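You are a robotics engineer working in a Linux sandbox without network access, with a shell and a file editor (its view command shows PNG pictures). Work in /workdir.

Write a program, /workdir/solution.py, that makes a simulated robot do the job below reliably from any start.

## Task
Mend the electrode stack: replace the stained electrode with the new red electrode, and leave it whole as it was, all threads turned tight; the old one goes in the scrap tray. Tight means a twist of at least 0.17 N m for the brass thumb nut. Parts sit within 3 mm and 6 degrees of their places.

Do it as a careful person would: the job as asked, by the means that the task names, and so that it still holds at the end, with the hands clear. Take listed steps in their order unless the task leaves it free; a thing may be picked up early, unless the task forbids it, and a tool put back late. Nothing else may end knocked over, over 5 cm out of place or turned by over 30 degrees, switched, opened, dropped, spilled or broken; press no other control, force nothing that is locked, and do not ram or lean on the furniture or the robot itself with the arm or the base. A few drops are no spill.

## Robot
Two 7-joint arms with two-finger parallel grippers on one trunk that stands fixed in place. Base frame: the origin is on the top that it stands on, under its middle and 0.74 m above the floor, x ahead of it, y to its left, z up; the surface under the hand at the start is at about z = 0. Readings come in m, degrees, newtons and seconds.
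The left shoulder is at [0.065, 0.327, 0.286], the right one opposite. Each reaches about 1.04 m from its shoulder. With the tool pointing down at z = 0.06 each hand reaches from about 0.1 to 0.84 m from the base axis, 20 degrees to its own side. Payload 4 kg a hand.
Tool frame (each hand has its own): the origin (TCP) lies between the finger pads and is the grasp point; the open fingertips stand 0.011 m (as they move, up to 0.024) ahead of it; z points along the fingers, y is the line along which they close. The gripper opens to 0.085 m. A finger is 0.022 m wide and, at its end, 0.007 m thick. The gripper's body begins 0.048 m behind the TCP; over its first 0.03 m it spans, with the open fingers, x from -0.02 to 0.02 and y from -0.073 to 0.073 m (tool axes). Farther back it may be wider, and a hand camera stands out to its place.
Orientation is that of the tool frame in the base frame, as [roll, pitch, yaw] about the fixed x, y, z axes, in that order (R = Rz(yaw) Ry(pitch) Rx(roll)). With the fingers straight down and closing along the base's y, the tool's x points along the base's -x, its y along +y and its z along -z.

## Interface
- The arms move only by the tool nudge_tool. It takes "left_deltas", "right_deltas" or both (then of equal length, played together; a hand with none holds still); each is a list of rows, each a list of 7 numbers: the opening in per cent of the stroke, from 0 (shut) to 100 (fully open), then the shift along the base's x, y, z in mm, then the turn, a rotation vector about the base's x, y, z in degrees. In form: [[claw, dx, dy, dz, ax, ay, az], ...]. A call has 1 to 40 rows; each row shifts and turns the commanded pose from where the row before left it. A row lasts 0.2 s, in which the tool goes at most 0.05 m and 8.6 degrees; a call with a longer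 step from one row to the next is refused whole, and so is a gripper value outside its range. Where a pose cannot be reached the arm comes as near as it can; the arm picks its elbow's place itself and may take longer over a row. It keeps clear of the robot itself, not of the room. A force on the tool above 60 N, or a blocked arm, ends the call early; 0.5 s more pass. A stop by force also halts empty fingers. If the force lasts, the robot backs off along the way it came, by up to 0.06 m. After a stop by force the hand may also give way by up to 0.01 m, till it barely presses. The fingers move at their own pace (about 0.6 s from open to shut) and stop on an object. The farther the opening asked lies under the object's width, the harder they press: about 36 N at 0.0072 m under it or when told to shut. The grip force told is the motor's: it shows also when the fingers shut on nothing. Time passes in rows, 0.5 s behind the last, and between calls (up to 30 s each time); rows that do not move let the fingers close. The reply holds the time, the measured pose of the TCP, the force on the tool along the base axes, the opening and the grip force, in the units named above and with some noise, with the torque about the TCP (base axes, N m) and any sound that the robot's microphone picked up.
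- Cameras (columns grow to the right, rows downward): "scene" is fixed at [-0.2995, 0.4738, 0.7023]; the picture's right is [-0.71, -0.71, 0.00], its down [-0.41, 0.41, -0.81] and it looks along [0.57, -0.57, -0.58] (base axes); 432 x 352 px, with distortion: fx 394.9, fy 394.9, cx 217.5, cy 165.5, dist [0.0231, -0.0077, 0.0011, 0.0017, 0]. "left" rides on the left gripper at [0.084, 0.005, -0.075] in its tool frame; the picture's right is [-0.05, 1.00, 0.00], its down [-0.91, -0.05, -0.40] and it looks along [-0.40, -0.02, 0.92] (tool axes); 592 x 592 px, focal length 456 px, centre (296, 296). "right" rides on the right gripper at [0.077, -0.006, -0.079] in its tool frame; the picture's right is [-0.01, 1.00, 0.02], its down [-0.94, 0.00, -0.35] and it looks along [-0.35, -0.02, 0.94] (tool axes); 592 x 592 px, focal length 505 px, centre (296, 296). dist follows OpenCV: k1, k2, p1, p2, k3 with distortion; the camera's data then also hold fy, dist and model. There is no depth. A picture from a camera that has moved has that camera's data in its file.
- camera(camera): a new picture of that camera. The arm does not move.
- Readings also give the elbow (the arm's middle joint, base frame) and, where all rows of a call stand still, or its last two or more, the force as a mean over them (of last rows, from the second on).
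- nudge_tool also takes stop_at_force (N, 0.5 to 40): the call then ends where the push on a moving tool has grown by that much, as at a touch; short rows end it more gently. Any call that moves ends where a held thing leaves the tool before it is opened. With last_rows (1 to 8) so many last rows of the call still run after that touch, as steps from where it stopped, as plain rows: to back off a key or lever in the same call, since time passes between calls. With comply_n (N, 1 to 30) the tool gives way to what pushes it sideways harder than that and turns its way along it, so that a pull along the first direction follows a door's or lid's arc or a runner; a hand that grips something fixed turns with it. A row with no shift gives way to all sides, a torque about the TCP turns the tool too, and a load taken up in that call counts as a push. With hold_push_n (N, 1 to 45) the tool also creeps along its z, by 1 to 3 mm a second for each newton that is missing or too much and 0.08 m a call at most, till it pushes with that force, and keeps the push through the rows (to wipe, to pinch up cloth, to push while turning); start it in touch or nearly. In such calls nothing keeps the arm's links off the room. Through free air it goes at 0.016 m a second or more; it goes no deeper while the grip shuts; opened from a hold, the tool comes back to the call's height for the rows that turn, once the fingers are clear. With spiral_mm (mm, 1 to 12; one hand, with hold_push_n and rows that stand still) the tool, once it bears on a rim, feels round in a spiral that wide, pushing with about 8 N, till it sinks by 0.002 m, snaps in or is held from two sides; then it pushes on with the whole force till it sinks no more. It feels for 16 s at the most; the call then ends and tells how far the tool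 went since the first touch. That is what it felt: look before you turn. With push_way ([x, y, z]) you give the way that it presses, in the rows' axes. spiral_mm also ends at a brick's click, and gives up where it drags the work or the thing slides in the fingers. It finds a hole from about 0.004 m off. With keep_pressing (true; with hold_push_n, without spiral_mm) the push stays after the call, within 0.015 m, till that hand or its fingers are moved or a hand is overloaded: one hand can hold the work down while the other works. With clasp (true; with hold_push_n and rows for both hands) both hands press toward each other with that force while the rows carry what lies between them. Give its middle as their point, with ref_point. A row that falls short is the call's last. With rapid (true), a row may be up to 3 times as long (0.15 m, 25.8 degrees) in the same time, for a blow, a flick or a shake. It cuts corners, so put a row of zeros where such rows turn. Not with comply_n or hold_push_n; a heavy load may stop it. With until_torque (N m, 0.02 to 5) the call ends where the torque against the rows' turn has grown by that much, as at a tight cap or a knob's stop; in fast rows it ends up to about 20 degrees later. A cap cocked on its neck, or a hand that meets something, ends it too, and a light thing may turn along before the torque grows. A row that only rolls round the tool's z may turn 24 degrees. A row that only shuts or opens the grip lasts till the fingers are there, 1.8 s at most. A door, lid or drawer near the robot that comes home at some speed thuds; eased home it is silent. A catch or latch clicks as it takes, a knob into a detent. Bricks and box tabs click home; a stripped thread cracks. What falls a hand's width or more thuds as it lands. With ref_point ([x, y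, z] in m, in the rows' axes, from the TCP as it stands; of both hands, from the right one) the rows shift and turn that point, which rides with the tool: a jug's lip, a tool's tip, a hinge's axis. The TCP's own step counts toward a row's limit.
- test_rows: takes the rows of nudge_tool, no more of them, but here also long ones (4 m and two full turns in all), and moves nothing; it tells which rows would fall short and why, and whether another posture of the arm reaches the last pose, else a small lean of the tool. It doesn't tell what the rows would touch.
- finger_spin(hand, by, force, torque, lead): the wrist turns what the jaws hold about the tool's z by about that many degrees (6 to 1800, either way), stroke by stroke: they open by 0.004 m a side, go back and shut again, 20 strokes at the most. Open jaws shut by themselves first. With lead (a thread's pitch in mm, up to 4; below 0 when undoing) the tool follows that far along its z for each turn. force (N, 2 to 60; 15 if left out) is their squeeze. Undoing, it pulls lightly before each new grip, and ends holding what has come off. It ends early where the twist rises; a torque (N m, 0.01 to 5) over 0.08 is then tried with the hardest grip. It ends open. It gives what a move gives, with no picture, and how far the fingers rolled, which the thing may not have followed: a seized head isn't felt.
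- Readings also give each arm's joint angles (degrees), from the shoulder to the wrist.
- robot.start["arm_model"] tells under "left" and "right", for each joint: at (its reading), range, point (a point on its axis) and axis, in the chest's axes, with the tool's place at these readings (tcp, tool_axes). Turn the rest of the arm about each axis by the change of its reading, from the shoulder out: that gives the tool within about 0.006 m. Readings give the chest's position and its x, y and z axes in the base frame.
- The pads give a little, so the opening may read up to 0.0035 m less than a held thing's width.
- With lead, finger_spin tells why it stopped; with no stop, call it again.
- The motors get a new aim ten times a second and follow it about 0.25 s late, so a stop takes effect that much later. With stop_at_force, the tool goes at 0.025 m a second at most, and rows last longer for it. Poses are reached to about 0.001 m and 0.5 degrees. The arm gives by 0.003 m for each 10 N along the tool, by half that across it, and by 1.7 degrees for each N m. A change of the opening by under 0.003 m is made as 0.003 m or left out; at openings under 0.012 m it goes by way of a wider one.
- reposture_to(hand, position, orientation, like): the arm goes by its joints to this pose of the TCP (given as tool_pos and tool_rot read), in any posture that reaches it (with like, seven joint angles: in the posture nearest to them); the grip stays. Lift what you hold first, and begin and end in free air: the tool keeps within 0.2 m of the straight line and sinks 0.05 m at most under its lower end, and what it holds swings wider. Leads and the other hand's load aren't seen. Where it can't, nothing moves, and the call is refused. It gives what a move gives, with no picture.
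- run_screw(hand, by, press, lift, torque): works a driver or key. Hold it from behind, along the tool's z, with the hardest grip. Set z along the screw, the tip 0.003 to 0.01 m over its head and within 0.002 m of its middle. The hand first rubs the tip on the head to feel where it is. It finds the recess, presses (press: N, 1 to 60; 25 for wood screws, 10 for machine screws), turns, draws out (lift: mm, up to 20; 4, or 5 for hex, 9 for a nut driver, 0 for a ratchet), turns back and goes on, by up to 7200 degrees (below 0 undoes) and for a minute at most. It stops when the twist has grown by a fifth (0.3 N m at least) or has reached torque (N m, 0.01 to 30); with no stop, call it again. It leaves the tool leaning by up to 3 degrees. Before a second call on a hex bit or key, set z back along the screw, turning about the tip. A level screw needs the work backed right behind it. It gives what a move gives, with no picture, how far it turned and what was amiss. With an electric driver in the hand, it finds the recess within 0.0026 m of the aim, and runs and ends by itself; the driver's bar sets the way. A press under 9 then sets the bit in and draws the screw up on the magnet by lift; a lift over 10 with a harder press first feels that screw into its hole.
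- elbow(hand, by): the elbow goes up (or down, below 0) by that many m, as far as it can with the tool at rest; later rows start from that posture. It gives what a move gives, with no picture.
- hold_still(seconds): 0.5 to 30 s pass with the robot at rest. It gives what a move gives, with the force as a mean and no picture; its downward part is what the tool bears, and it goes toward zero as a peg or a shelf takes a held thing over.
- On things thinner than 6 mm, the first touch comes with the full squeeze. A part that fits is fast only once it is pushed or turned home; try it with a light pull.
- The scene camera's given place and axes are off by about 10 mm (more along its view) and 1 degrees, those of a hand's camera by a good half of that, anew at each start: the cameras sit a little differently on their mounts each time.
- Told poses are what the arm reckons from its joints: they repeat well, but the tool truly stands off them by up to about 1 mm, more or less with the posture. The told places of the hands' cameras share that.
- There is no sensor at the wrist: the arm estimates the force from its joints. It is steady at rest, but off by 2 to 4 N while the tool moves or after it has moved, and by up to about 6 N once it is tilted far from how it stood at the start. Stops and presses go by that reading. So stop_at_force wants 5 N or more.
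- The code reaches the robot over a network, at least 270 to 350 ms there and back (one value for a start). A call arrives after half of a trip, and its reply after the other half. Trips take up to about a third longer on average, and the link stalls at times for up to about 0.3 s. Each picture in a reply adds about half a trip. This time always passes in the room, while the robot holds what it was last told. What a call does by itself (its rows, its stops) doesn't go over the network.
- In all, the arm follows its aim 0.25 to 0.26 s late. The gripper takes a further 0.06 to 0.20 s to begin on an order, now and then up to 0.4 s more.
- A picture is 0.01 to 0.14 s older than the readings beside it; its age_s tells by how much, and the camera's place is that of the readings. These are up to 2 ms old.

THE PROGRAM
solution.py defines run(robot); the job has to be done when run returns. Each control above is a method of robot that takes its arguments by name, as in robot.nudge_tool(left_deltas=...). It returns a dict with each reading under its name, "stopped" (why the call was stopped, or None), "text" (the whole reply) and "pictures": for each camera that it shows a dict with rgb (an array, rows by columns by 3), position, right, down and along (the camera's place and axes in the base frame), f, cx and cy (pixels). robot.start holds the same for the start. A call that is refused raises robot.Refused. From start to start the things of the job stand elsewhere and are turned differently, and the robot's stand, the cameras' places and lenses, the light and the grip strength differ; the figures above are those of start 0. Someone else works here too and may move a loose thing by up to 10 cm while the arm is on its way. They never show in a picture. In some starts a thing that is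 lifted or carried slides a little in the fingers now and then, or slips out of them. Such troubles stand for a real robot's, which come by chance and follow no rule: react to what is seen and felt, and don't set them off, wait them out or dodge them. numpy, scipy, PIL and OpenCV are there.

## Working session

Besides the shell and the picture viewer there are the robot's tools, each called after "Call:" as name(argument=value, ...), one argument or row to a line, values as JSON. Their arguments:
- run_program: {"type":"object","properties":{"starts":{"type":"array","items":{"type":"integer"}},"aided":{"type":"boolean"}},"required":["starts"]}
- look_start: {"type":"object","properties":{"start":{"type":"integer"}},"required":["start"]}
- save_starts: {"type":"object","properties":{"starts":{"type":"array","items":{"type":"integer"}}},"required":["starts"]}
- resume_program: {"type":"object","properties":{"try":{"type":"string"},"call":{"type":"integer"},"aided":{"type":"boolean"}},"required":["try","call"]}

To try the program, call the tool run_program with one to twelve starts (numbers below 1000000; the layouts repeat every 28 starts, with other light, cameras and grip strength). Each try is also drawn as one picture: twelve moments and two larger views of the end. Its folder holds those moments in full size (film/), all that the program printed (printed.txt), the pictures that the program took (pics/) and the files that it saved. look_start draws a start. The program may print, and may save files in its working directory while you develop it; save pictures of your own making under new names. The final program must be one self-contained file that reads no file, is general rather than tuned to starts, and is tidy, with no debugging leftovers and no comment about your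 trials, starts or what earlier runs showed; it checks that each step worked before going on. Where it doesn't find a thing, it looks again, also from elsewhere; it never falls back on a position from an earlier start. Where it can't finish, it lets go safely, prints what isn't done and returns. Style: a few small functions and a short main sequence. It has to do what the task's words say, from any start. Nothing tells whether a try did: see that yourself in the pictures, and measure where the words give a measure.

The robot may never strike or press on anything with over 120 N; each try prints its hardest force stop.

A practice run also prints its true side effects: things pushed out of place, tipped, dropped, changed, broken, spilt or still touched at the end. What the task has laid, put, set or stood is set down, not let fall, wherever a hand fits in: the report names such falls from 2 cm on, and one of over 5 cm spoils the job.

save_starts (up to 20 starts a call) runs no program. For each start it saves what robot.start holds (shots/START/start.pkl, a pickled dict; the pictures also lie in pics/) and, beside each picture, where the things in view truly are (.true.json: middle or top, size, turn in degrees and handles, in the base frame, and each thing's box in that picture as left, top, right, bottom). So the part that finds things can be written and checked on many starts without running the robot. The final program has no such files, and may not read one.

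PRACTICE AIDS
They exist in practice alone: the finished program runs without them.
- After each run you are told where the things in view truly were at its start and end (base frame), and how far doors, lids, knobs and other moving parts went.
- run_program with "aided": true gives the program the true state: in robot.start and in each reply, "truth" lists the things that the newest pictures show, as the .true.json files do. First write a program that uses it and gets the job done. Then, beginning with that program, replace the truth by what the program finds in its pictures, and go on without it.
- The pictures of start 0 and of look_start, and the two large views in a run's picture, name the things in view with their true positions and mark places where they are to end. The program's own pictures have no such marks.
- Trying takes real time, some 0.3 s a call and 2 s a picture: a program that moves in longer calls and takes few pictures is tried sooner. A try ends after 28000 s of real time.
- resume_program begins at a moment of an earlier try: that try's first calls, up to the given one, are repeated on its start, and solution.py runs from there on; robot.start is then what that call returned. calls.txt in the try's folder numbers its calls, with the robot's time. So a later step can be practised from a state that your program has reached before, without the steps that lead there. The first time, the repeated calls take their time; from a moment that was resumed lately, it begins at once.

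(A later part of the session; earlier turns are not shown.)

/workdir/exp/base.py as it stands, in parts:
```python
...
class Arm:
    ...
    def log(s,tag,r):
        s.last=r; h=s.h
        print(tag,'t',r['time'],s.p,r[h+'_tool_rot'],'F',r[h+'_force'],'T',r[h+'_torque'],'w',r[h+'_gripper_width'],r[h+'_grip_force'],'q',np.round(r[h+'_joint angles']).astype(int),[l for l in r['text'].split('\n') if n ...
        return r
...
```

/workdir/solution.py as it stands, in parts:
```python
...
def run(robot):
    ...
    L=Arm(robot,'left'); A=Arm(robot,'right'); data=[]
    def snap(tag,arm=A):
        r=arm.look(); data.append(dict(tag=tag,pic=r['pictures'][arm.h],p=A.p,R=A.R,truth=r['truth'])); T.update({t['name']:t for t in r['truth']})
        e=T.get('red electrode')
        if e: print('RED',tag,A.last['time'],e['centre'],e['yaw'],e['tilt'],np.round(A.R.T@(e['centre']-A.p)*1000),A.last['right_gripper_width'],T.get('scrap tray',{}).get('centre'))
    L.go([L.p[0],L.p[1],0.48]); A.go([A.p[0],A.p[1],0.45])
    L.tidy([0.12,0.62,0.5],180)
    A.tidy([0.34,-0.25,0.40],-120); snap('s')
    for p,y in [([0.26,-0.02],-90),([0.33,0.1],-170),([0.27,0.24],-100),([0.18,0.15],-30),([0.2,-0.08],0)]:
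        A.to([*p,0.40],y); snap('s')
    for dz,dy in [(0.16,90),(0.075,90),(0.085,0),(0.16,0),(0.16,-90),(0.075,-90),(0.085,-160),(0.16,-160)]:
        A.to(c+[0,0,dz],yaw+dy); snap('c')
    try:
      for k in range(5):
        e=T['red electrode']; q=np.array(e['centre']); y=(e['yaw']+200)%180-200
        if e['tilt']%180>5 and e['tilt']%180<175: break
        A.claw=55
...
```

Call:
run_program(
  starts=[2,3,5,8,9,10,13,16,17,22,23,27],
  aided=true,
)

```text
start 2: the program crashed; ended at 23 s after 10 calls; force stops 0; side effects: none; picture: runs/014_start2/film.png
truly, at the start (base frame, m): white electrode middle [0.289, 0.007, 0.018], turned -83.0 degrees; green electrode middle [0.289, 0.007, 0.035], turned -83.0 degrees; yellow electrode middle [0.289, 0.007, 0.066], turned -83.0 degrees; purple electrode middle [0.289, 0.007, 0.082], turned -83.0 degrees; blue electrode middle [0.289, 0.007, 0.097], turned -83.0 degrees; clamp bar middle [0.289, 0.007, 0.111], turned -83.0 degrees; brass thumb nut middle [0.285, 0.044, 0.124], turned 172.0 degrees; brass thumb nut middle [0.294, -0.03, 0.125], turned -48.0 degrees; stained electrode middle [0.289, 0.007, 0.05], turned -83.0 degrees; leaflet middle [0.505, -0.012, 0.128], turned -87.0 degrees; spares case middle [0.485, -0.473, 0.078], turned -90.0 degrees; scrap tray middle [0.168, -0.125, 0.008], turned -127.0 degrees; service case middle [0.411, 0.524, 0.032], turned -71.0 degrees
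truly, at the end (base frame, m): white electrode middle [0.289, 0.007, 0.018], turned -83.0 degrees; green electrode middle [0.289, 0.007, 0.035], turned -83.0 degrees; red electrode middle [0.221, 0.151, 0.004], turned -119.0 degrees; yellow electrode middle [0.289, 0.007, 0.066], turned -83.0 degrees; purple electrode middle [0.289, 0.007, 0.082], turned -83.0 degrees; blue electrode middle [0.289, 0.007, 0.097], turned -83.0 degrees; clamp bar middle [0.289, 0.007, 0.111], turned -83.0 degrees; brass thumb nut middle [0.285, 0.044, 0.124], turned 172.0 degrees; brass thumb nut middle [0.294, -0.03, 0.125], turned -48.0 degrees; stained electrode middle [0.289, 0.007, 0.05], turned -83.0 degrees; scrap tray inside top [0.168, -0.125, 0.0], turned -127.0 degrees
Traceback (most recent call last):
  File "solution.py", line 76, in run
    A.to([*p,0.40],y); snap('s')
    ~~~~^^^^^^^^^^^^^
  File "solution.py", line 51, in to
    assert 'out of reach' not in r['text']
           ^^^^^^^^^^^^^^^^^^^^^^^^^^^^^^^
AssertionError

start 3: the program crashed; ended at 27 s after 10 calls; force stops 0; side effects: none; picture: runs/014_start3/film.png
truly, at the start (base frame, m): white electrode middle [0.32, 0.002, 0.018], turned -77.0 degrees; green electrode middle [0.32, 0.002, 0.035], turned -77.0 degrees; red electrode middle [0.185, 0.056, 0.004], turned 133.0 degrees; yellow electrode middle [0.32, 0.002, 0.065], turned -77.0 degrees; purple electrode middle [0.32, 0.002, 0.081], turned -77.0 degrees; blue electrode middle [0.32, 0.002, 0.096], turned -77.0 degrees; clamp bar middle [0.32, 0.002, 0.11], turned -77.0 degrees; brass thumb nut middle [0.312, 0.038, 0.122], turned -77.0 degrees; brass thumb nut middle [0.329, -0.033, 0.124], turned 32.0 degrees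; stained electrode middle [0.32, 0.002, 0.05], turned -77.0 degrees; scrap tray inside top [0.31, -0.223, 0.0], turned -115.0 degrees; spares case middle [0.596, -0.385, 0.022], turned -101.0 degrees; scrap tray middle [0.31, -0.223, 0.008], turned -115.0 degrees; leaflet middle [0.575, -0.003, 0.129], turned -80.0 degrees
truly, at the end (base frame, m): white electrode middle [0.32, 0.002, 0.018], turned -77.0 degrees; green electrode middle [0.32, 0.002, 0.035], turned -77.0 degrees; red electrode middle [0.185, 0.056, 0.004], turned 133.0 degrees; yellow electrode middle [0.32, 0.002, 0.065], turned -77.0 degrees; purple electrode middle [0.32, 0.002, 0.081], turned -77.0 degrees; blue electrode middle [0.32, 0.002, 0.096], turned -77.0 degrees; clamp bar middle [0.32, 0.002, 0.11], turned -77.0 degrees; brass thumb nut middle [0.312, 0.038, 0.122], turned -77.0 degrees; brass thumb nut middle [0.329, -0.033, 0.124], turned 32.0 degrees; stained electrode middle [0.32, 0.002, 0.05], turned -77.0 degrees; scrap tray inside top [0.31, -0.223, 0.0], turned -115.0 degrees
Traceback (most recent call last):
  File "solution.py", line 76, in run
    A.to([*p,0.40],y); snap('s')
    ~~~~^^^^^^^^^^^^^
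  File "solution.py", line 51, in to
    assert 'out of reach' not in r['text']
           ^^^^^^^^^^^^^^^^^^^^^^^^^^^^^^^
AssertionError

start 5: the program crashed; ended at 25 s after 10 calls; force stops 0; side effects: none; picture: runs/014_start5/film.png
truly, at the start (base frame, m): white electrode middle [0.297, -0.09, 0.021], turned -82.0 degrees; green electrode middle [0.297, -0.09, 0.038], turned -82.0 degrees; red electrode middle [0.338, 0.171, 0.006], turned -96.0 degrees; yellow electrode middle [0.297, -0.09, 0.07], turned -82.0 degrees; purple electrode middle [0.297, -0.09, 0.085], turned -82.0 degrees; blue electrode middle [0.297, -0.09, 0.101], turned -82.0 degrees; clamp bar middle [0.297, -0.09, 0.115], turned -82.0 degrees; brass thumb nut middle [0.291, -0.052, 0.128], turned -82.0 degrees; brass thumb nut middle [0.302, -0.127, 0.128], turned -82.0 degrees; stained electrode middle [0.297, -0.09, 0.054], turned -82.0 degrees; leaflet middle [0.554, -0.16, 0.131], turned -90.0 degrees; scrap tray middle [0.221, -0.263, 0.011], turned -107.0 degrees; spares case middle [0.559, -0.552, 0.022], turned -85.0 degrees
truly, at the end (base frame, m): white electrode middle [0.297, -0.09, 0.021], turned -82.0 degrees; green electrode middle [0.297, -0.09, 0.038], turned -82.0 degrees; red electrode middle [0.338, 0.171, 0.006], turned -96.0 degrees; yellow electrode middle [0.297, -0.09, 0.07], turned -82.0 degrees; purple electrode middle [0.297, -0.09, 0.085], turned -82.0 degrees; blue electrode middle [0.297, -0.09, 0.101], turned -82.0 degrees; clamp bar middle [0.297, -0.09, 0.115], turned -82.0 degrees; brass thumb nut middle [0.291, -0.052, 0.128], turned -82.0 degrees; brass thumb nut middle [0.302, -0.127, 0.128], turned -82.0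 degrees; stained electrode middle [0.297, -0.09, 0.054], turned -82.0 degrees; scrap tray inside top [0.221, -0.263, 0.002], turned -107.0 degrees; service case middle [0.359, 0.391, 0.035], turned -81.0 degrees
Traceback (most recent call last):
  File "solution.py", line 76, in run
    A.to([*p,0.40],y); snap('s')
    ~~~~^^^^^^^^^^^^^
  File "solution.py", line 51, in to
    assert 'out of reach' not in r['text']
           ^^^^^^^^^^^^^^^^^^^^^^^^^^^^^^^
AssertionError

start 8: the program crashed; ended at 25 s after 10 calls; force stops 0; side effects: none; picture: runs/014_start8/film.png
truly, at the start (base frame, m): white electrode middle [0.27, 0.033, 0.023], turned -75.0 degrees; green electrode middle [0.27, 0.033, 0.041], turned -75.0 degrees; red electrode middle [0.227, 0.187, 0.007], turned 92.0 degrees; yellow electrode middle [0.27, 0.033, 0.076], turned -75.0 degrees; purple electrode middle [0.27, 0.033, 0.093], turned -75.0 degrees; blue electrode middle [0.27, 0.033, 0.11], turned -75.0 degrees; clamp bar middle [0.27, 0.033, 0.125], turned -75.0 degrees; brass thumb nut middle [0.26, 0.073, 0.14], turned -75.0 degrees; brass thumb nut middle [0.28, -0.007, 0.14], turned -75.0 degrees; stained electrode middle [0.27, 0.033, 0.059], turned -75.0 degrees; leaflet middle [0.504, 0.055, 0.131], turned -57.0 degrees; scrap tray middle [0.211, -0.21, 0.012], turned -72.0 degrees
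truly, at the end (base frame, m): white electrode middle [0.27, 0.033, 0.023], turned -75.0 degrees; green electrode middle [0.27, 0.033, 0.041], turned -75.0 degrees; red electrode middle [0.227, 0.187, 0.007], turned 92.0 degrees; yellow electrode middle [0.27, 0.033, 0.076], turned -75.0 degrees; purple electrode middle [0.27, 0.033, 0.093], turned -75.0 degrees; blue electrode middle [0.27, 0.033, 0.11], turned -75.0 degrees; clamp bar middle [0.27, 0.033, 0.125], turned -75.0 degrees; brass thumb nut middle [0.26, 0.073, 0.14], turned -75.0 degrees; brass thumb nut middle [0.28, -0.007, 0.14], turned -75.0 degrees; stained electrode middle [0.27, 0.033, 0.059], turned -75.0 degrees; scrap tray inside top [0.211, -0.21, 0.003], turned -72.0 degrees; leaflet middle [0.504, 0.055, 0.131], turned -57.0 degrees
Traceback (most recent call last):
  File "solution.py", line 76, in run
    A.to([*p,0.40],y); snap('s')
    ~~~~^^^^^^^^^^^^^
  File "solution.py", line 51, in to
    assert 'out of reach' not in r['text']
           ^^^^^^^^^^^^^^^^^^^^^^^^^^^^^^^
AssertionError

start 9: the program crashed; ended at 25 s after 10 calls; force stops 0; side effects: none; picture: runs/014_start9/film.png
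truly, at the start (base frame, m): white electrode middle [0.251, -0.005, 0.02], turned -95.0 degrees; green electrode middle [0.251, -0.005, 0.037], turned -95.0 degrees; red electrode middle [0.202, 0.173, 0.004], turned 179.0 degrees; yellow electrode middle [0.251, -0.005, 0.07], turned -95.0 degrees; purple electrode middle [0.251, -0.005, 0.087], turned -95.0 degrees; blue electrode middle [0.251, -0.005, 0.104], turned -95.0 degrees; clamp bar middle [0.251, -0.005, 0.118], turned -95.0 degrees; brass thumb nut middle [0.255, 0.034, 0.133], turned 164.0 degrees; brass thumb nut middle [0.247, -0.045, 0.132], turned -95.0 degrees; stained electrode middle [0.251, -0.005, 0.054], turned -95.0 degrees; scrap tray inside top [0.091, -0.152, 0.0], turned -78.0 degrees; leaflet middle [0.477, 0.038, 0.129], turned -96.0 degrees; service case middle [0.466, 0.456, 0.034], turned -95.0 degrees; spares case middle [0.407, -0.456, 0.022], turned -111.0 degrees
truly, at the end (base frame, m): white electrode middle [0.251, -0.005, 0.02], turned -95.0 degrees; green electrode middle [0.251, -0.005, 0.037], turned -95.0 degrees; red electrode middle [0.202, 0.173, 0.004], turned 179.0 degrees; yellow electrode middle [0.251, -0.005, 0.07], turned -95.0 degrees; purple electrode middle [0.251, -0.005, 0.087], turned -95.0 degrees; blue electrode middle [0.251, -0.005, 0.104], turned -95.0 degrees; clamp bar middle [0.251, -0.005, 0.118], turned -95.0 degrees; brass thumb nut middle [0.255, 0.034, 0.133], turned 164.0 degrees; brass thumb nut middle [0.247, -0.045, 0.132], turned -95.0 degrees; stained electrode middle [0.251, -0.005, 0.054], turned -95.0 degrees; scrap tray inside top [0.091, -0.152, 0.0], turned -78.0 degrees; leaflet middle [0.477, 0.038, 0.129], turned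 -96.0 degrees
Traceback (most recent call last):
  File "solution.py", line 76, in run
    A.to([*p,0.40],y); snap('s')
    ~~~~^^^^^^^^^^^^^
  File "solution.py", line 51, in to
    assert 'out of reach' not in r['text']
           ^^^^^^^^^^^^^^^^^^^^^^^^^^^^^^^
AssertionError

start 10: the program crashed; ended at 25 s after 10 calls; force stops 0; side effects: none; picture: runs/014_start10/film.png
truly, at the start (base frame, m): white electrode middle [0.323, 0.042, 0.015], turned -100.0 degrees; green electrode middle [0.323, 0.042, 0.032], turned -100.0 degrees; red electrode middle [0.223, 0.129, 0.0], turned -112.0 degrees; yellow electrode middle [0.323, 0.042, 0.064], turned -100.0 degrees; purple electrode middle [0.323, 0.042, 0.08], turned -100.0 degrees; blue electrode middle [0.323, 0.042, 0.096], turned -100.0 degrees; clamp bar middle [0.323, 0.042, 0.11], turned -100.0 degrees; brass thumb nut middle [0.329, 0.08, 0.124], turned 157.0 degrees; brass thumb nut middle [0.316, 0.004, 0.124], turned -100.0 degrees; stained electrode middle [0.323, 0.042, 0.048], turned -100.0 degrees; scrap tray inside top [0.159, -0.09, -0.004], turned -100.0 degrees; leaflet middle [0.574, 0.06, 0.124], turned -89.0 degrees; service case middle [0.619, 0.492, 0.029], turned -89.0 degrees; spares case middle [0.38, -0.422, 0.018], turned -59.0 degrees; scrap tray middle [0.159, -0.09, 0.004], turned -100.0 degrees
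truly, at the end (base frame, m): white electrode middle [0.323, 0.042, 0.015], turned -100.0 degrees; green electrode middle [0.323, 0.042, 0.032], turned -100.0 degrees; red electrode middle [0.223, 0.129, 0.0], turned -112.0 degrees; yellow electrode middle [0.323, 0.042, 0.064], turned -100.0 degrees; purple electrode middle [0.323, 0.042, 0.08], turned -100.0 degrees; blue electrode middle [0.323, 0.042, 0.096], turned -100.0 degrees; clamp bar middle [0.323, 0.042, 0.11], turned -100.0 degrees; brass thumb nut middle [0.329, 0.08, 0.124], turned 157.0 degrees; brass thumb nut middle [0.316, 0.004, 0.124], turned -100.0 degrees; stained electrode middle [0.323, 0.042, 0.048], turned -100.0 degrees; scrap tray inside top [0.159, -0.09, -0.004], turned -100.0 degrees
Traceback (most recent call last):
  File "solution.py", line 76, in run
    A.to([*p,0.40],y); snap('s')
    ~~~~^^^^^^^^^^^^^
  File "solution.py", line 51, in to
    assert 'out of reach' not in r['text']
           ^^^^^^^^^^^^^^^^^^^^^^^^^^^^^^^
AssertionError

start 13: the program crashed; ended at 24 s after 10 calls; force stops 0; side effects: none; picture: runs/014_start13/film.png
truly, at the start (base frame, m): white electrode middle [0.296, 0.03, 0.022], turned -78.0 degrees; green electrode middle [0.296, 0.03, 0.038], turned -78.0 degrees; red electrode middle [0.177, 0.194, 0.007], turned 176.0 degrees; yellow electrode middle [0.296, 0.03, 0.069], turned -78.0 degrees; purple electrode middle [0.296, 0.03, 0.085], turned -78.0 degrees; blue electrode middle [0.296, 0.03, 0.101], turned -78.0 degrees; clamp bar middle [0.296, 0.03, 0.114], turned -78.0 degrees; brass thumb nut middle [0.288, 0.066, 0.128], turned -144.0 degrees; brass thumb nut middle [0.303, -0.007, 0.128], turned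 152.0 degrees; stained electrode middle [0.296, 0.03, 0.054], turned -78.0 degrees; scrap tray inside top [0.2, -0.186, 0.003], turned -57.0 degrees; leaflet middle [0.436, 0.192, 0.132], turned -79.0 degrees; scrap tray middle [0.2, -0.186, 0.011], turned -57.0 degrees
truly, at the end (base frame, m): white electrode middle [0.296, 0.03, 0.022], turned -78.0 degrees; green electrode middle [0.296, 0.03, 0.038], turned -78.0 degrees; red electrode middle [0.177, 0.194, 0.007], turned 176.0 degrees; yellow electrode middle [0.296, 0.03, 0.069], turned -78.0 degrees; purple electrode middle [0.296, 0.03, 0.085], turned -78.0 degrees; blue electrode middle [0.296, 0.03, 0.101], turned -78.0 degrees; clamp bar middle [0.296, 0.03, 0.114], turned -78.0 degrees; brass thumb nut middle [0.288, 0.066, 0.128], turned -144.0 degrees; brass thumb nut middle [0.303, -0.007, 0.128], turned 152.0 degrees; stained electrode middle [0.296, 0.03, 0.054], turned -78.0 degrees; scrap tray inside top [0.2, -0.186, 0.003], turned -57.0 degrees; leaflet middle [0.436, 0.192, 0.132], turned -79.0 degrees
Traceback (most recent call last):
  File "solution.py", line 76, in run
    A.to([*p,0.40],y); snap('s')
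    ~~~~^^^^^^^^^^^^^
  File "solution.py", line 51, in to
    assert 'out of reach' not in r['text']
           ^^^^^^^^^^^^^^^^^^^^^^^^^^^^^^^
AssertionError

start 16: the program crashed; ended at 24 s after 10 calls; force stops 0; side effects: none; picture: runs/014_start16/film.png
truly, at the start (base frame, m): white electrode middle [0.318, 0.014, 0.019], turned -104.0 degrees; green electrode middle [0.318, 0.014, 0.036], turned -104.0 degrees; red electrode middle [0.101, 0.107, 0.003], turned -141.0 degrees; yellow electrode middle [0.318, 0.014, 0.07], turned -104.0 degrees; purple electrode middle [0.318, 0.014, 0.086], turned -104.0 degrees; blue electrode middle [0.318, 0.014, 0.103], turned -104.0 degrees; clamp bar middle [0.318, 0.014, 0.118], turned -104.0 degrees; brass thumb nut middle [0.328, 0.052, 0.132], turned -92.0 degrees; brass thumb nut middle [0.309, -0.025, 0.134], turned -30.0 degrees; stained electrode middle [0.318, 0.014, 0.053], turned -104.0 degrees; scrap tray inside top [0.149, -0.047, -0.001], turned -86.0 degrees; leaflet middle [0.521, 0.083, 0.127], turned -101.0 degrees; service case middle [0.6, 0.438, 0.03], turned -104.0 degrees; scrap tray middle [0.149, -0.047, 0.008], turned -86.0 degrees
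truly, at the end (base frame, m): white electrode middle [0.318, 0.014, 0.019], turned -104.0 degrees; green electrode middle [0.318, 0.014, 0.036], turned -104.0 degrees; red electrode middle [0.101, 0.107, 0.003], turned -141.0 degrees; yellow electrode middle [0.318, 0.014, 0.07], turned -104.0 degrees; purple electrode middle [0.318, 0.014, 0.086], turned -104.0 degrees; blue electrode middle [0.318, 0.014, 0.103], turned -104.0 degrees; clamp bar middle [0.318, 0.014, 0.118], turned -104.0 degrees; brass thumb nut middle [0.328, 0.052, 0.132], turned -92.0 degrees; brass thumb nut middle [0.309, -0.025, 0.134], turned -30.0 degrees; stained electrode middle [0.318, 0.014, 0.053], turned -104.0 degrees; scrap tray inside top [0.149, -0.047, -0.001], turned -86.0 degrees; leaflet middle [0.521, 0.083, 0.127], turned -101.0 degrees
Traceback (most recent call last):
  File "solution.py", line 76, in run
    A.to([*p,0.40],y); snap('s')
    ~~~~^^^^^^^^^^^^^
  File "solution.py", line 51, in to
    assert 'out of reach' not in r['text']
           ^^^^^^^^^^^^^^^^^^^^^^^^^^^^^^^
AssertionError

start 17: the program crashed; ended at 24 s after 10 calls; force stops 0; side effects: none; picture: runs/014_start17/film.png
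truly, at the start (base frame, m): white electrode middle [0.252, 0.009, 0.014], turned -95.0 degrees; green electrode middle [0.252, 0.009, 0.031], turned -95.0 degrees; red electrode middle [0.279, 0.146, -0.001], turned 101.0 degrees; yellow electrode middle [0.252, 0.009, 0.062], turned -95.0 degrees; purple electrode middle [0.252, 0.009, 0.078], turned -95.0 degrees; blue electrode middle [0.252, 0.009, 0.093], turned -95.0 degrees; clamp bar middle [0.252, 0.009, 0.107], turned -95.0 degrees; brass thumb nut middle [0.256, 0.046, 0.121], turned -60.0 degrees; brass thumb nut middle [0.249, -0.028, 0.122], turned 132.0 degrees; stained electrode middle [0.252, 0.009, 0.046], turned -95.0 degrees; leaflet middle [0.483, -0.056, 0.124], turned -97.0 degrees; service case middle [0.472, 0.435, 0.025], turned -84.0 degrees
truly, at the end (base frame, m): white electrode middle [0.252, 0.009, 0.014], turned -95.0 degrees; green electrode middle [0.252, 0.009, 0.031], turned -95.0 degrees; red electrode middle [0.279, 0.146, -0.001], turned 101.0 degrees; yellow electrode middle [0.252, 0.009, 0.062], turned -95.0 degrees; purple electrode middle [0.252, 0.009, 0.078], turned -95.0 degrees; blue electrode middle [0.252, 0.009, 0.093], turned -95.0 degrees; clamp bar middle [0.252, 0.009, 0.107], turned -95.0 degrees; brass thumb nut middle [0.256, 0.046, 0.121], turned -60.0 degrees; brass thumb nut middle [0.249, -0.028, 0.122], turned 132.0 degrees; stained electrode middle [0.252, 0.009, 0.046], turned -95.0 degrees; scrap tray inside top [0.139, -0.153, -0.005], turned -134.0 degrees
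Traceback (most recent call last):
  File "solution.py", line 76, in run
    A.to([*p,0.40],y); snap('s')
    ~~~~^^^^^^^^^^^^^
  File "solution.py", line 51, in to
    assert 'out of reach' not in r['text']
           ^^^^^^^^^^^^^^^^^^^^^^^^^^^^^^^
AssertionError

start 22: the program crashed; ended at 24 s after 10 calls; force stops 0; side effects: none; picture: runs/014_start22/film.png
truly, at the start (base frame, m): white electrode middle [0.311, 0.011, 0.013], turned -82.0 degrees; green electrode middle [0.311, 0.011, 0.029], turned -82.0 degrees; red electrode middle [0.207, 0.139, -0.001], turned 1.0 degrees; yellow electrode middle [0.311, 0.011, 0.059], turned -82.0 degrees; purple electrode middle [0.311, 0.011, 0.074], turned -82.0 degrees; blue electrode middle [0.311, 0.011, 0.089], turned -82.0 degrees; clamp bar middle [0.311, 0.011, 0.102], turned -82.0 degrees; brass thumb nut middle [0.306, 0.047, 0.116], turned -120.0 degrees; brass thumb nut middle [0.316, -0.024, 0.115], turned 172.0 degrees; stained electrode middle [0.311, 0.011, 0.044], turned -82.0 degrees; scrap tray inside top [0.2, -0.169, -0.004], turned -89.0 degrees; leaflet middle [0.548, 0.116, 0.125], turned -89.0 degrees; spares case middle [0.526, -0.409, 0.018], turned -111.0 degrees; service case middle [0.451, 0.472, 0.028], turned -94.0 degrees; scrap tray middle [0.2, -0.169, 0.004], turned -89.0 degrees
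truly, at the end (base frame, m): white electrode middle [0.311, 0.011, 0.013], turned -82.0 degrees; green electrode middle [0.311, 0.011, 0.029], turned -82.0 degrees; red electrode middle [0.207, 0.139, -0.001], turned 1.0 degrees; yellow electrode middle [0.311, 0.011, 0.059], turned -82.0 degrees; purple electrode middle [0.311, 0.011, 0.074], turned -82.0 degrees; blue electrode middle [0.311, 0.011, 0.089], turned -82.0 degrees; clamp bar middle [0.311, 0.011, 0.102], turned -82.0 degrees; brass thumb nut middle [0.306, 0.047, 0.116], turned -120.0 degrees; brass thumb nut middle [0.316, -0.024, 0.115], turned 172.0 degrees; stained electrode middle [0.311, 0.011, 0.044], turned -82.0 degrees; scrap tray inside top [0.2, -0.169, -0.004], turned -89.0 degrees; leaflet middle [0.548, 0.116, 0.125], turned -89.0 degrees
Traceback (most recent call last):
  File "solution.py", line 76, in run
    A.to([*p,0.40],y); snap('s')
    ~~~~^^^^^^^^^^^^^
  File "solution.py", line 51, in to
    assert 'out of reach' not in r['text']
           ^^^^^^^^^^^^^^^^^^^^^^^^^^^^^^^
AssertionError

start 23: the program crashed; ended at 30 s after 10 calls; force stops 0; side effects: none; picture: runs/014_start23/film.png
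truly, at the start (base frame, m): white electrode middle [0.322, -0.093, 0.015], turned -75.0 degrees; green electrode middle [0.322, -0.093, 0.032], turned -75.0 degrees; red electrode middle [0.208, 0.125, -0.001], turned 179.0 degrees; yellow electrode middle [0.322, -0.093, 0.066], turned -75.0 degrees; purple electrode middle [0.322, -0.093, 0.082], turned -75.0 degrees; blue electrode middle [0.322, -0.093, 0.099], turned -75.0 degrees; clamp bar middle [0.322, -0.093, 0.113], turned -75.0 degrees; brass thumb nut middle [0.312, -0.055, 0.128], turned -16.0 degrees; brass thumb nut middle [0.332, -0.131, 0.129], turned 80.0 degrees; stained electrode middle [0.322, -0.093, 0.049], turned -75.0 degrees; scrap tray inside top [0.341, -0.321, -0.005], turned -39.0 degrees; leaflet middle [0.571, 0.027, 0.124], turned -70.0 degrees; spares case middle [0.569, -0.556, 0.015], turned -82.0 degrees; scrap tray middle [0.341, -0.321, 0.004], turned -39.0 degrees
truly, at the end (base frame, m): white electrode middle [0.322, -0.093, 0.015], turned -75.0 degrees; green electrode middle [0.322, -0.093, 0.032], turned -75.0 degrees; red electrode middle [0.208, 0.125, -0.001], turned 179.0 degrees; yellow electrode middle [0.322, -0.093, 0.066], turned -75.0 degrees; purple electrode middle [0.322, -0.093, 0.082], turned -75.0 degrees; blue electrode middle [0.322, -0.093, 0.099], turned -75.0 degrees; clamp bar middle [0.322, -0.093, 0.113], turned -75.0 degrees; brass thumb nut middle [0.312, -0.055, 0.128], turned -16.0 degrees; brass thumb nut middle [0.332, -0.131, 0.129], turned 80.0 degrees; stained electrode middle [0.322, -0.093, 0.049], turned -75.0 degrees; service case middle [0.371, 0.439, 0.023], turned -75.0 degrees
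Traceback (most recent call last):
  File "solution.py", line 76, in run
    A.to([*p,0.40],y); snap('s')
    ~~~~^^^^^^^^^^^^^
  File "solution.py", line 51, in to
    assert 'out of reach' not in r['text']
           ^^^^^^^^^^^^^^^^^^^^^^^^^^^^^^^
AssertionError

start 27: the program crashed; ended at 24 s after 10 calls; force stops 0; side effects: none; picture: runs/014_start27/film.png
truly, at the start (base frame, m): white electrode middle [0.313, 0.008, 0.024], turned -84.0 degrees; green electrode middle [0.313, 0.008, 0.042], turned -84.0 degrees; red electrode middle [0.297, 0.202, 0.008], turned 9.0 degrees; yellow electrode middle [0.313, 0.008, 0.076], turned -84.0 degrees; purple electrode middle [0.313, 0.008, 0.093], turned -84.0 degrees; blue electrode middle [0.313, 0.008, 0.11], turned -84.0 degrees; clamp bar middle [0.313, 0.008, 0.125], turned -84.0 degrees; brass thumb nut middle [0.309, 0.048, 0.139], turned -84.0 degrees; brass thumb nut middle [0.317, -0.033, 0.139], turned -84.0 degrees; stained electrode middle [0.313, 0.008, 0.059], turned -84.0 degrees; leaflet middle [0.523, -0.051, 0.132], turned -97.0 degrees; spares case middle [0.562, -0.406, 0.025], turned -90.0 degrees; scrap tray middle [0.187, -0.184, 0.013], turned -122.0 degrees
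truly, at the end (base frame, m): white electrode middle [0.313, 0.008, 0.024], turned -84.0 degrees; green electrode middle [0.313, 0.008, 0.042], turned -84.0 degrees; red electrode middle [0.297, 0.202, 0.008], turned 9.0 degrees; yellow electrode middle [0.313, 0.008, 0.076], turned -84.0 degrees; purple electrode middle [0.313, 0.008, 0.093], turned -84.0 degrees; blue electrode middle [0.313, 0.008, 0.11], turned -84.0 degrees; clamp bar middle [0.313, 0.008, 0.125], turned -84.0 degrees; brass thumb nut middle [0.309, 0.048, 0.139], turned -84.0 degrees; brass thumb nut middle [0.317, -0.033, 0.139], turned -84.0 degrees; stained electrode middle [0.313, 0.008, 0.059], turned -84.0 degrees; scrap tray inside top [0.187, -0.184, 0.004], turned -122.0 degrees
Traceback (most recent call last):
  File "solution.py", line 76, in run
    A.to([*p,0.40],y); snap('s')
    ~~~~^^^^^^^^^^^^^
  File "solution.py", line 51, in to
    assert 'out of reach' not in r['text']
           ^^^^^^^^^^^^^^^^^^^^^^^^^^^^^^^
AssertionError
```

```bash
cd /workdir; tail -qn2 runs/014_start2/log.txt runs/014_start27/log.txt | sed 's/ F \[.* q / q /'
```

```text
RED s 19.4 [0.221, 0.151, 0.004] -119.0 0 [-101.  -70.  396.] 0.0853 [0.168, -0.125, 0.008]
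to t 23.1 [0.2728 0.2308 0.3982] [-179.8, -0.6, 76.7] q [ 69  49   0  12   0 118   8] ['right hand out of reach, approached as far as the arm can: row 9 (row 9: joint 6 at its end (1 is at the shoulder); short by 0.01 m and 4.0 degrees)']
RED s 20.2 [0.297, 0.202, 0.008] 9.0 0 [ -15. -108.  391.] 0.0851 [0.187, -0.184, 0.013]
to t 23.9 [0.2728 0.2297 0.3999] [-179.7, -0.6, 76.1] q [ 69  49  -1  12   0 118   7] ['right hand out of reach, approached as far as the arm can: row 9 (row 9: joint 6 at its end (1 is at the shoulder); short by 0.01 m and 4.0 degrees)']
```

```bash
cd /workdir; sed -i 's/(\[0.27,0.24\],-100)/([0.27,0.2],-100)/; s/A.to(\[\*p,0.40\],y); snap/A.to([*p,0.37],y); snap/' solution.py; cp solution.py exp/collect.py
```

```text
(no output)
```

Call:
run_program(
  starts=[2,8],
  aided=true,
)

```text
start 2: the program ran to its end; ended at 186 s after 131 calls; force stops 0; side effects: none; picture: runs/015_start2/film.png
truly, at the start (base frame, m): white electrode middle [0.289, 0.007, 0.018], turned -83.0 degrees; green electrode middle [0.289, 0.007, 0.035], turned -83.0 degrees; yellow electrode middle [0.289, 0.007, 0.066], turned -83.0 degrees; purple electrode middle [0.289, 0.007, 0.082], turned -83.0 degrees; blue electrode middle [0.289, 0.007, 0.097], turned -83.0 degrees; clamp bar middle [0.289, 0.007, 0.111], turned -83.0 degrees; brass thumb nut middle [0.285, 0.044, 0.124], turned 172.0 degrees; brass thumb nut middle [0.294, -0.03, 0.125], turned -48.0 degrees; stained electrode middle [0.289, 0.007, 0.05], turned -83.0 degrees; leaflet middle [0.505, -0.012, 0.128], turned -87.0 degrees; spares case middle [0.485, -0.473, 0.078], turned -90.0 degrees; scrap tray middle [0.168, -0.125, 0.008], turned -127.0 degrees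; service case middle [0.411, 0.524, 0.032], turned -71.0 degrees
truly, at the end (base frame, m): white electrode middle [0.289, 0.007, 0.018], turned -83.0 degrees; green electrode middle [0.289, 0.007, 0.035], turned -83.0 degrees; red electrode middle [0.225, 0.149, 0.004], turned -119.0 degrees; yellow electrode middle [0.289, 0.007, 0.066], turned -83.0 degrees; purple electrode middle [0.289, 0.007, 0.082], turned -83.0 degrees; blue electrode middle [0.289, 0.007, 0.097], turned -83.0 degrees; clamp bar middle [0.289, 0.007, 0.111], turned -83.0 degrees; brass thumb nut middle [0.285, 0.044, 0.124], turned 172.0 degrees; brass thumb nut middle [0.294, -0.03, 0.125], turned -48.0 degrees; stained electrode middle [0.289, 0.007, 0.05], turned -83.0 degrees; scrap tray inside top [0.168, -0.125, 0.0], turned -127.0 degrees; leaflet middle [0.505, -0.012, 0.128], turned -87.0 degrees; scrap tray middle [0.168, -0.125, 0.008], turned -127.0 degrees

start 8: the program ran to its end; ended at 196 s after 124 calls; force stops 0; side effects: none; picture: runs/015_start8/film.png
truly, at the start (base frame, m): white electrode middle [0.27, 0.033, 0.023], turned -75.0 degrees; green electrode middle [0.27, 0.033, 0.041], turned -75.0 degrees; red electrode middle [0.227, 0.187, 0.007], turned 92.0 degrees; yellow electrode middle [0.27, 0.033, 0.076], turned -75.0 degrees; purple electrode middle [0.27, 0.033, 0.093], turned -75.0 degrees; blue electrode middle [0.27, 0.033, 0.11], turned -75.0 degrees; clamp bar middle [0.27, 0.033, 0.125], turned -75.0 degrees; brass thumb nut middle [0.26, 0.073, 0.14], turned -75.0 degrees; brass thumb nut middle [0.28, -0.007, 0.14], turned -75.0 degrees; stained electrode middle [0.27, 0.033, 0.059], turned -75.0 degrees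; leaflet middle [0.504, 0.055, 0.131], turned -57.0 degrees; scrap tray middle [0.211, -0.21, 0.012], turned -72.0 degrees
truly, at the end (base frame, m): white electrode middle [0.27, 0.033, 0.023], turned -75.0 degrees; green electrode middle [0.27, 0.033, 0.041], turned -75.0 degrees; red electrode middle [0.16, 0.2, 0.007], turned 92.0 degrees; yellow electrode middle [0.27, 0.033, 0.076], turned -75.0 degrees; purple electrode middle [0.27, 0.033, 0.093], turned -75.0 degrees; blue electrode middle [0.27, 0.033, 0.11], turned -75.0 degrees; clamp bar middle [0.27, 0.033, 0.125], turned -75.0 degrees; brass thumb nut middle [0.26, 0.073, 0.14], turned -75.0 degrees; brass thumb nut middle [0.28, -0.007, 0.14], turned -75.0 degrees; stained electrode middle [0.27, 0.033, 0.059], turned -75.0 degrees; leaflet middle [0.504, 0.055, 0.131], turned -57.0 degrees; service case middle [0.329, 0.524, 0.032], turned -65.0 degrees
```

```bash
cd /workdir; cat > tools/red.py <<'E'
import sys,re
for r in sys.argv[1:]:
    out=[];last=None
    for l in open(r+'/log.txt'):
        if l.startswith('EXC'): out.append(l.strip())
        elif l.startswith('RED'):
            m=re.match(r'RED (\w+) (\S+) (\[.*?\]) (\S+) (\S+) (\[.*?\]) (\S+) (.*)',l); tag,t,c,y,tilt,rel,w,tray=m.groups()
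            rel=[float(x) for x in rel[1:-1].split()]
            if tag in('g','up','over','back'):
                if tag=='g': r0=rel; out.append('g')
                elif max(abs(a-b) for a,b in zip(rel,r0))>1.5 or int(tilt)>1: out.append(f'{tag}@{t} {rel} tilt{tilt} w{w} {c}')
            else:
                cc=eval(c)
                if last and max(abs(a-b) for a,b in zip(cc,last))>0.003: out.append(f'MOVED {tag}@{t} {last}->{c} {y} tilt{tilt}')
                last=cc
        elif not l.rstrip().endswith('[]') and 'changed by as much' not in l: out.append(l[:12]+l[l.rindex(' ['):].strip())
    print(r,' | '.join(out))
E
python3 tools/red.py runs/015*
```

```text
runs/015_start2 g | g | g | g | over@145.7 [-1.0, 0.0, 20.0] tilt0 w0.0293 [0.289, 0.007, 0.176] | g
runs/015_start8 g | MOVED r3@93.8 [0.227, 0.189, 0.007]->[0.159, 0.201, 0.007] 92.0 tilt0 | g | up@99.7 [15.0, -67.0, 201.0] tilt0 w0.0 [0.159, 0.201, 0.007] | g | g | g
```

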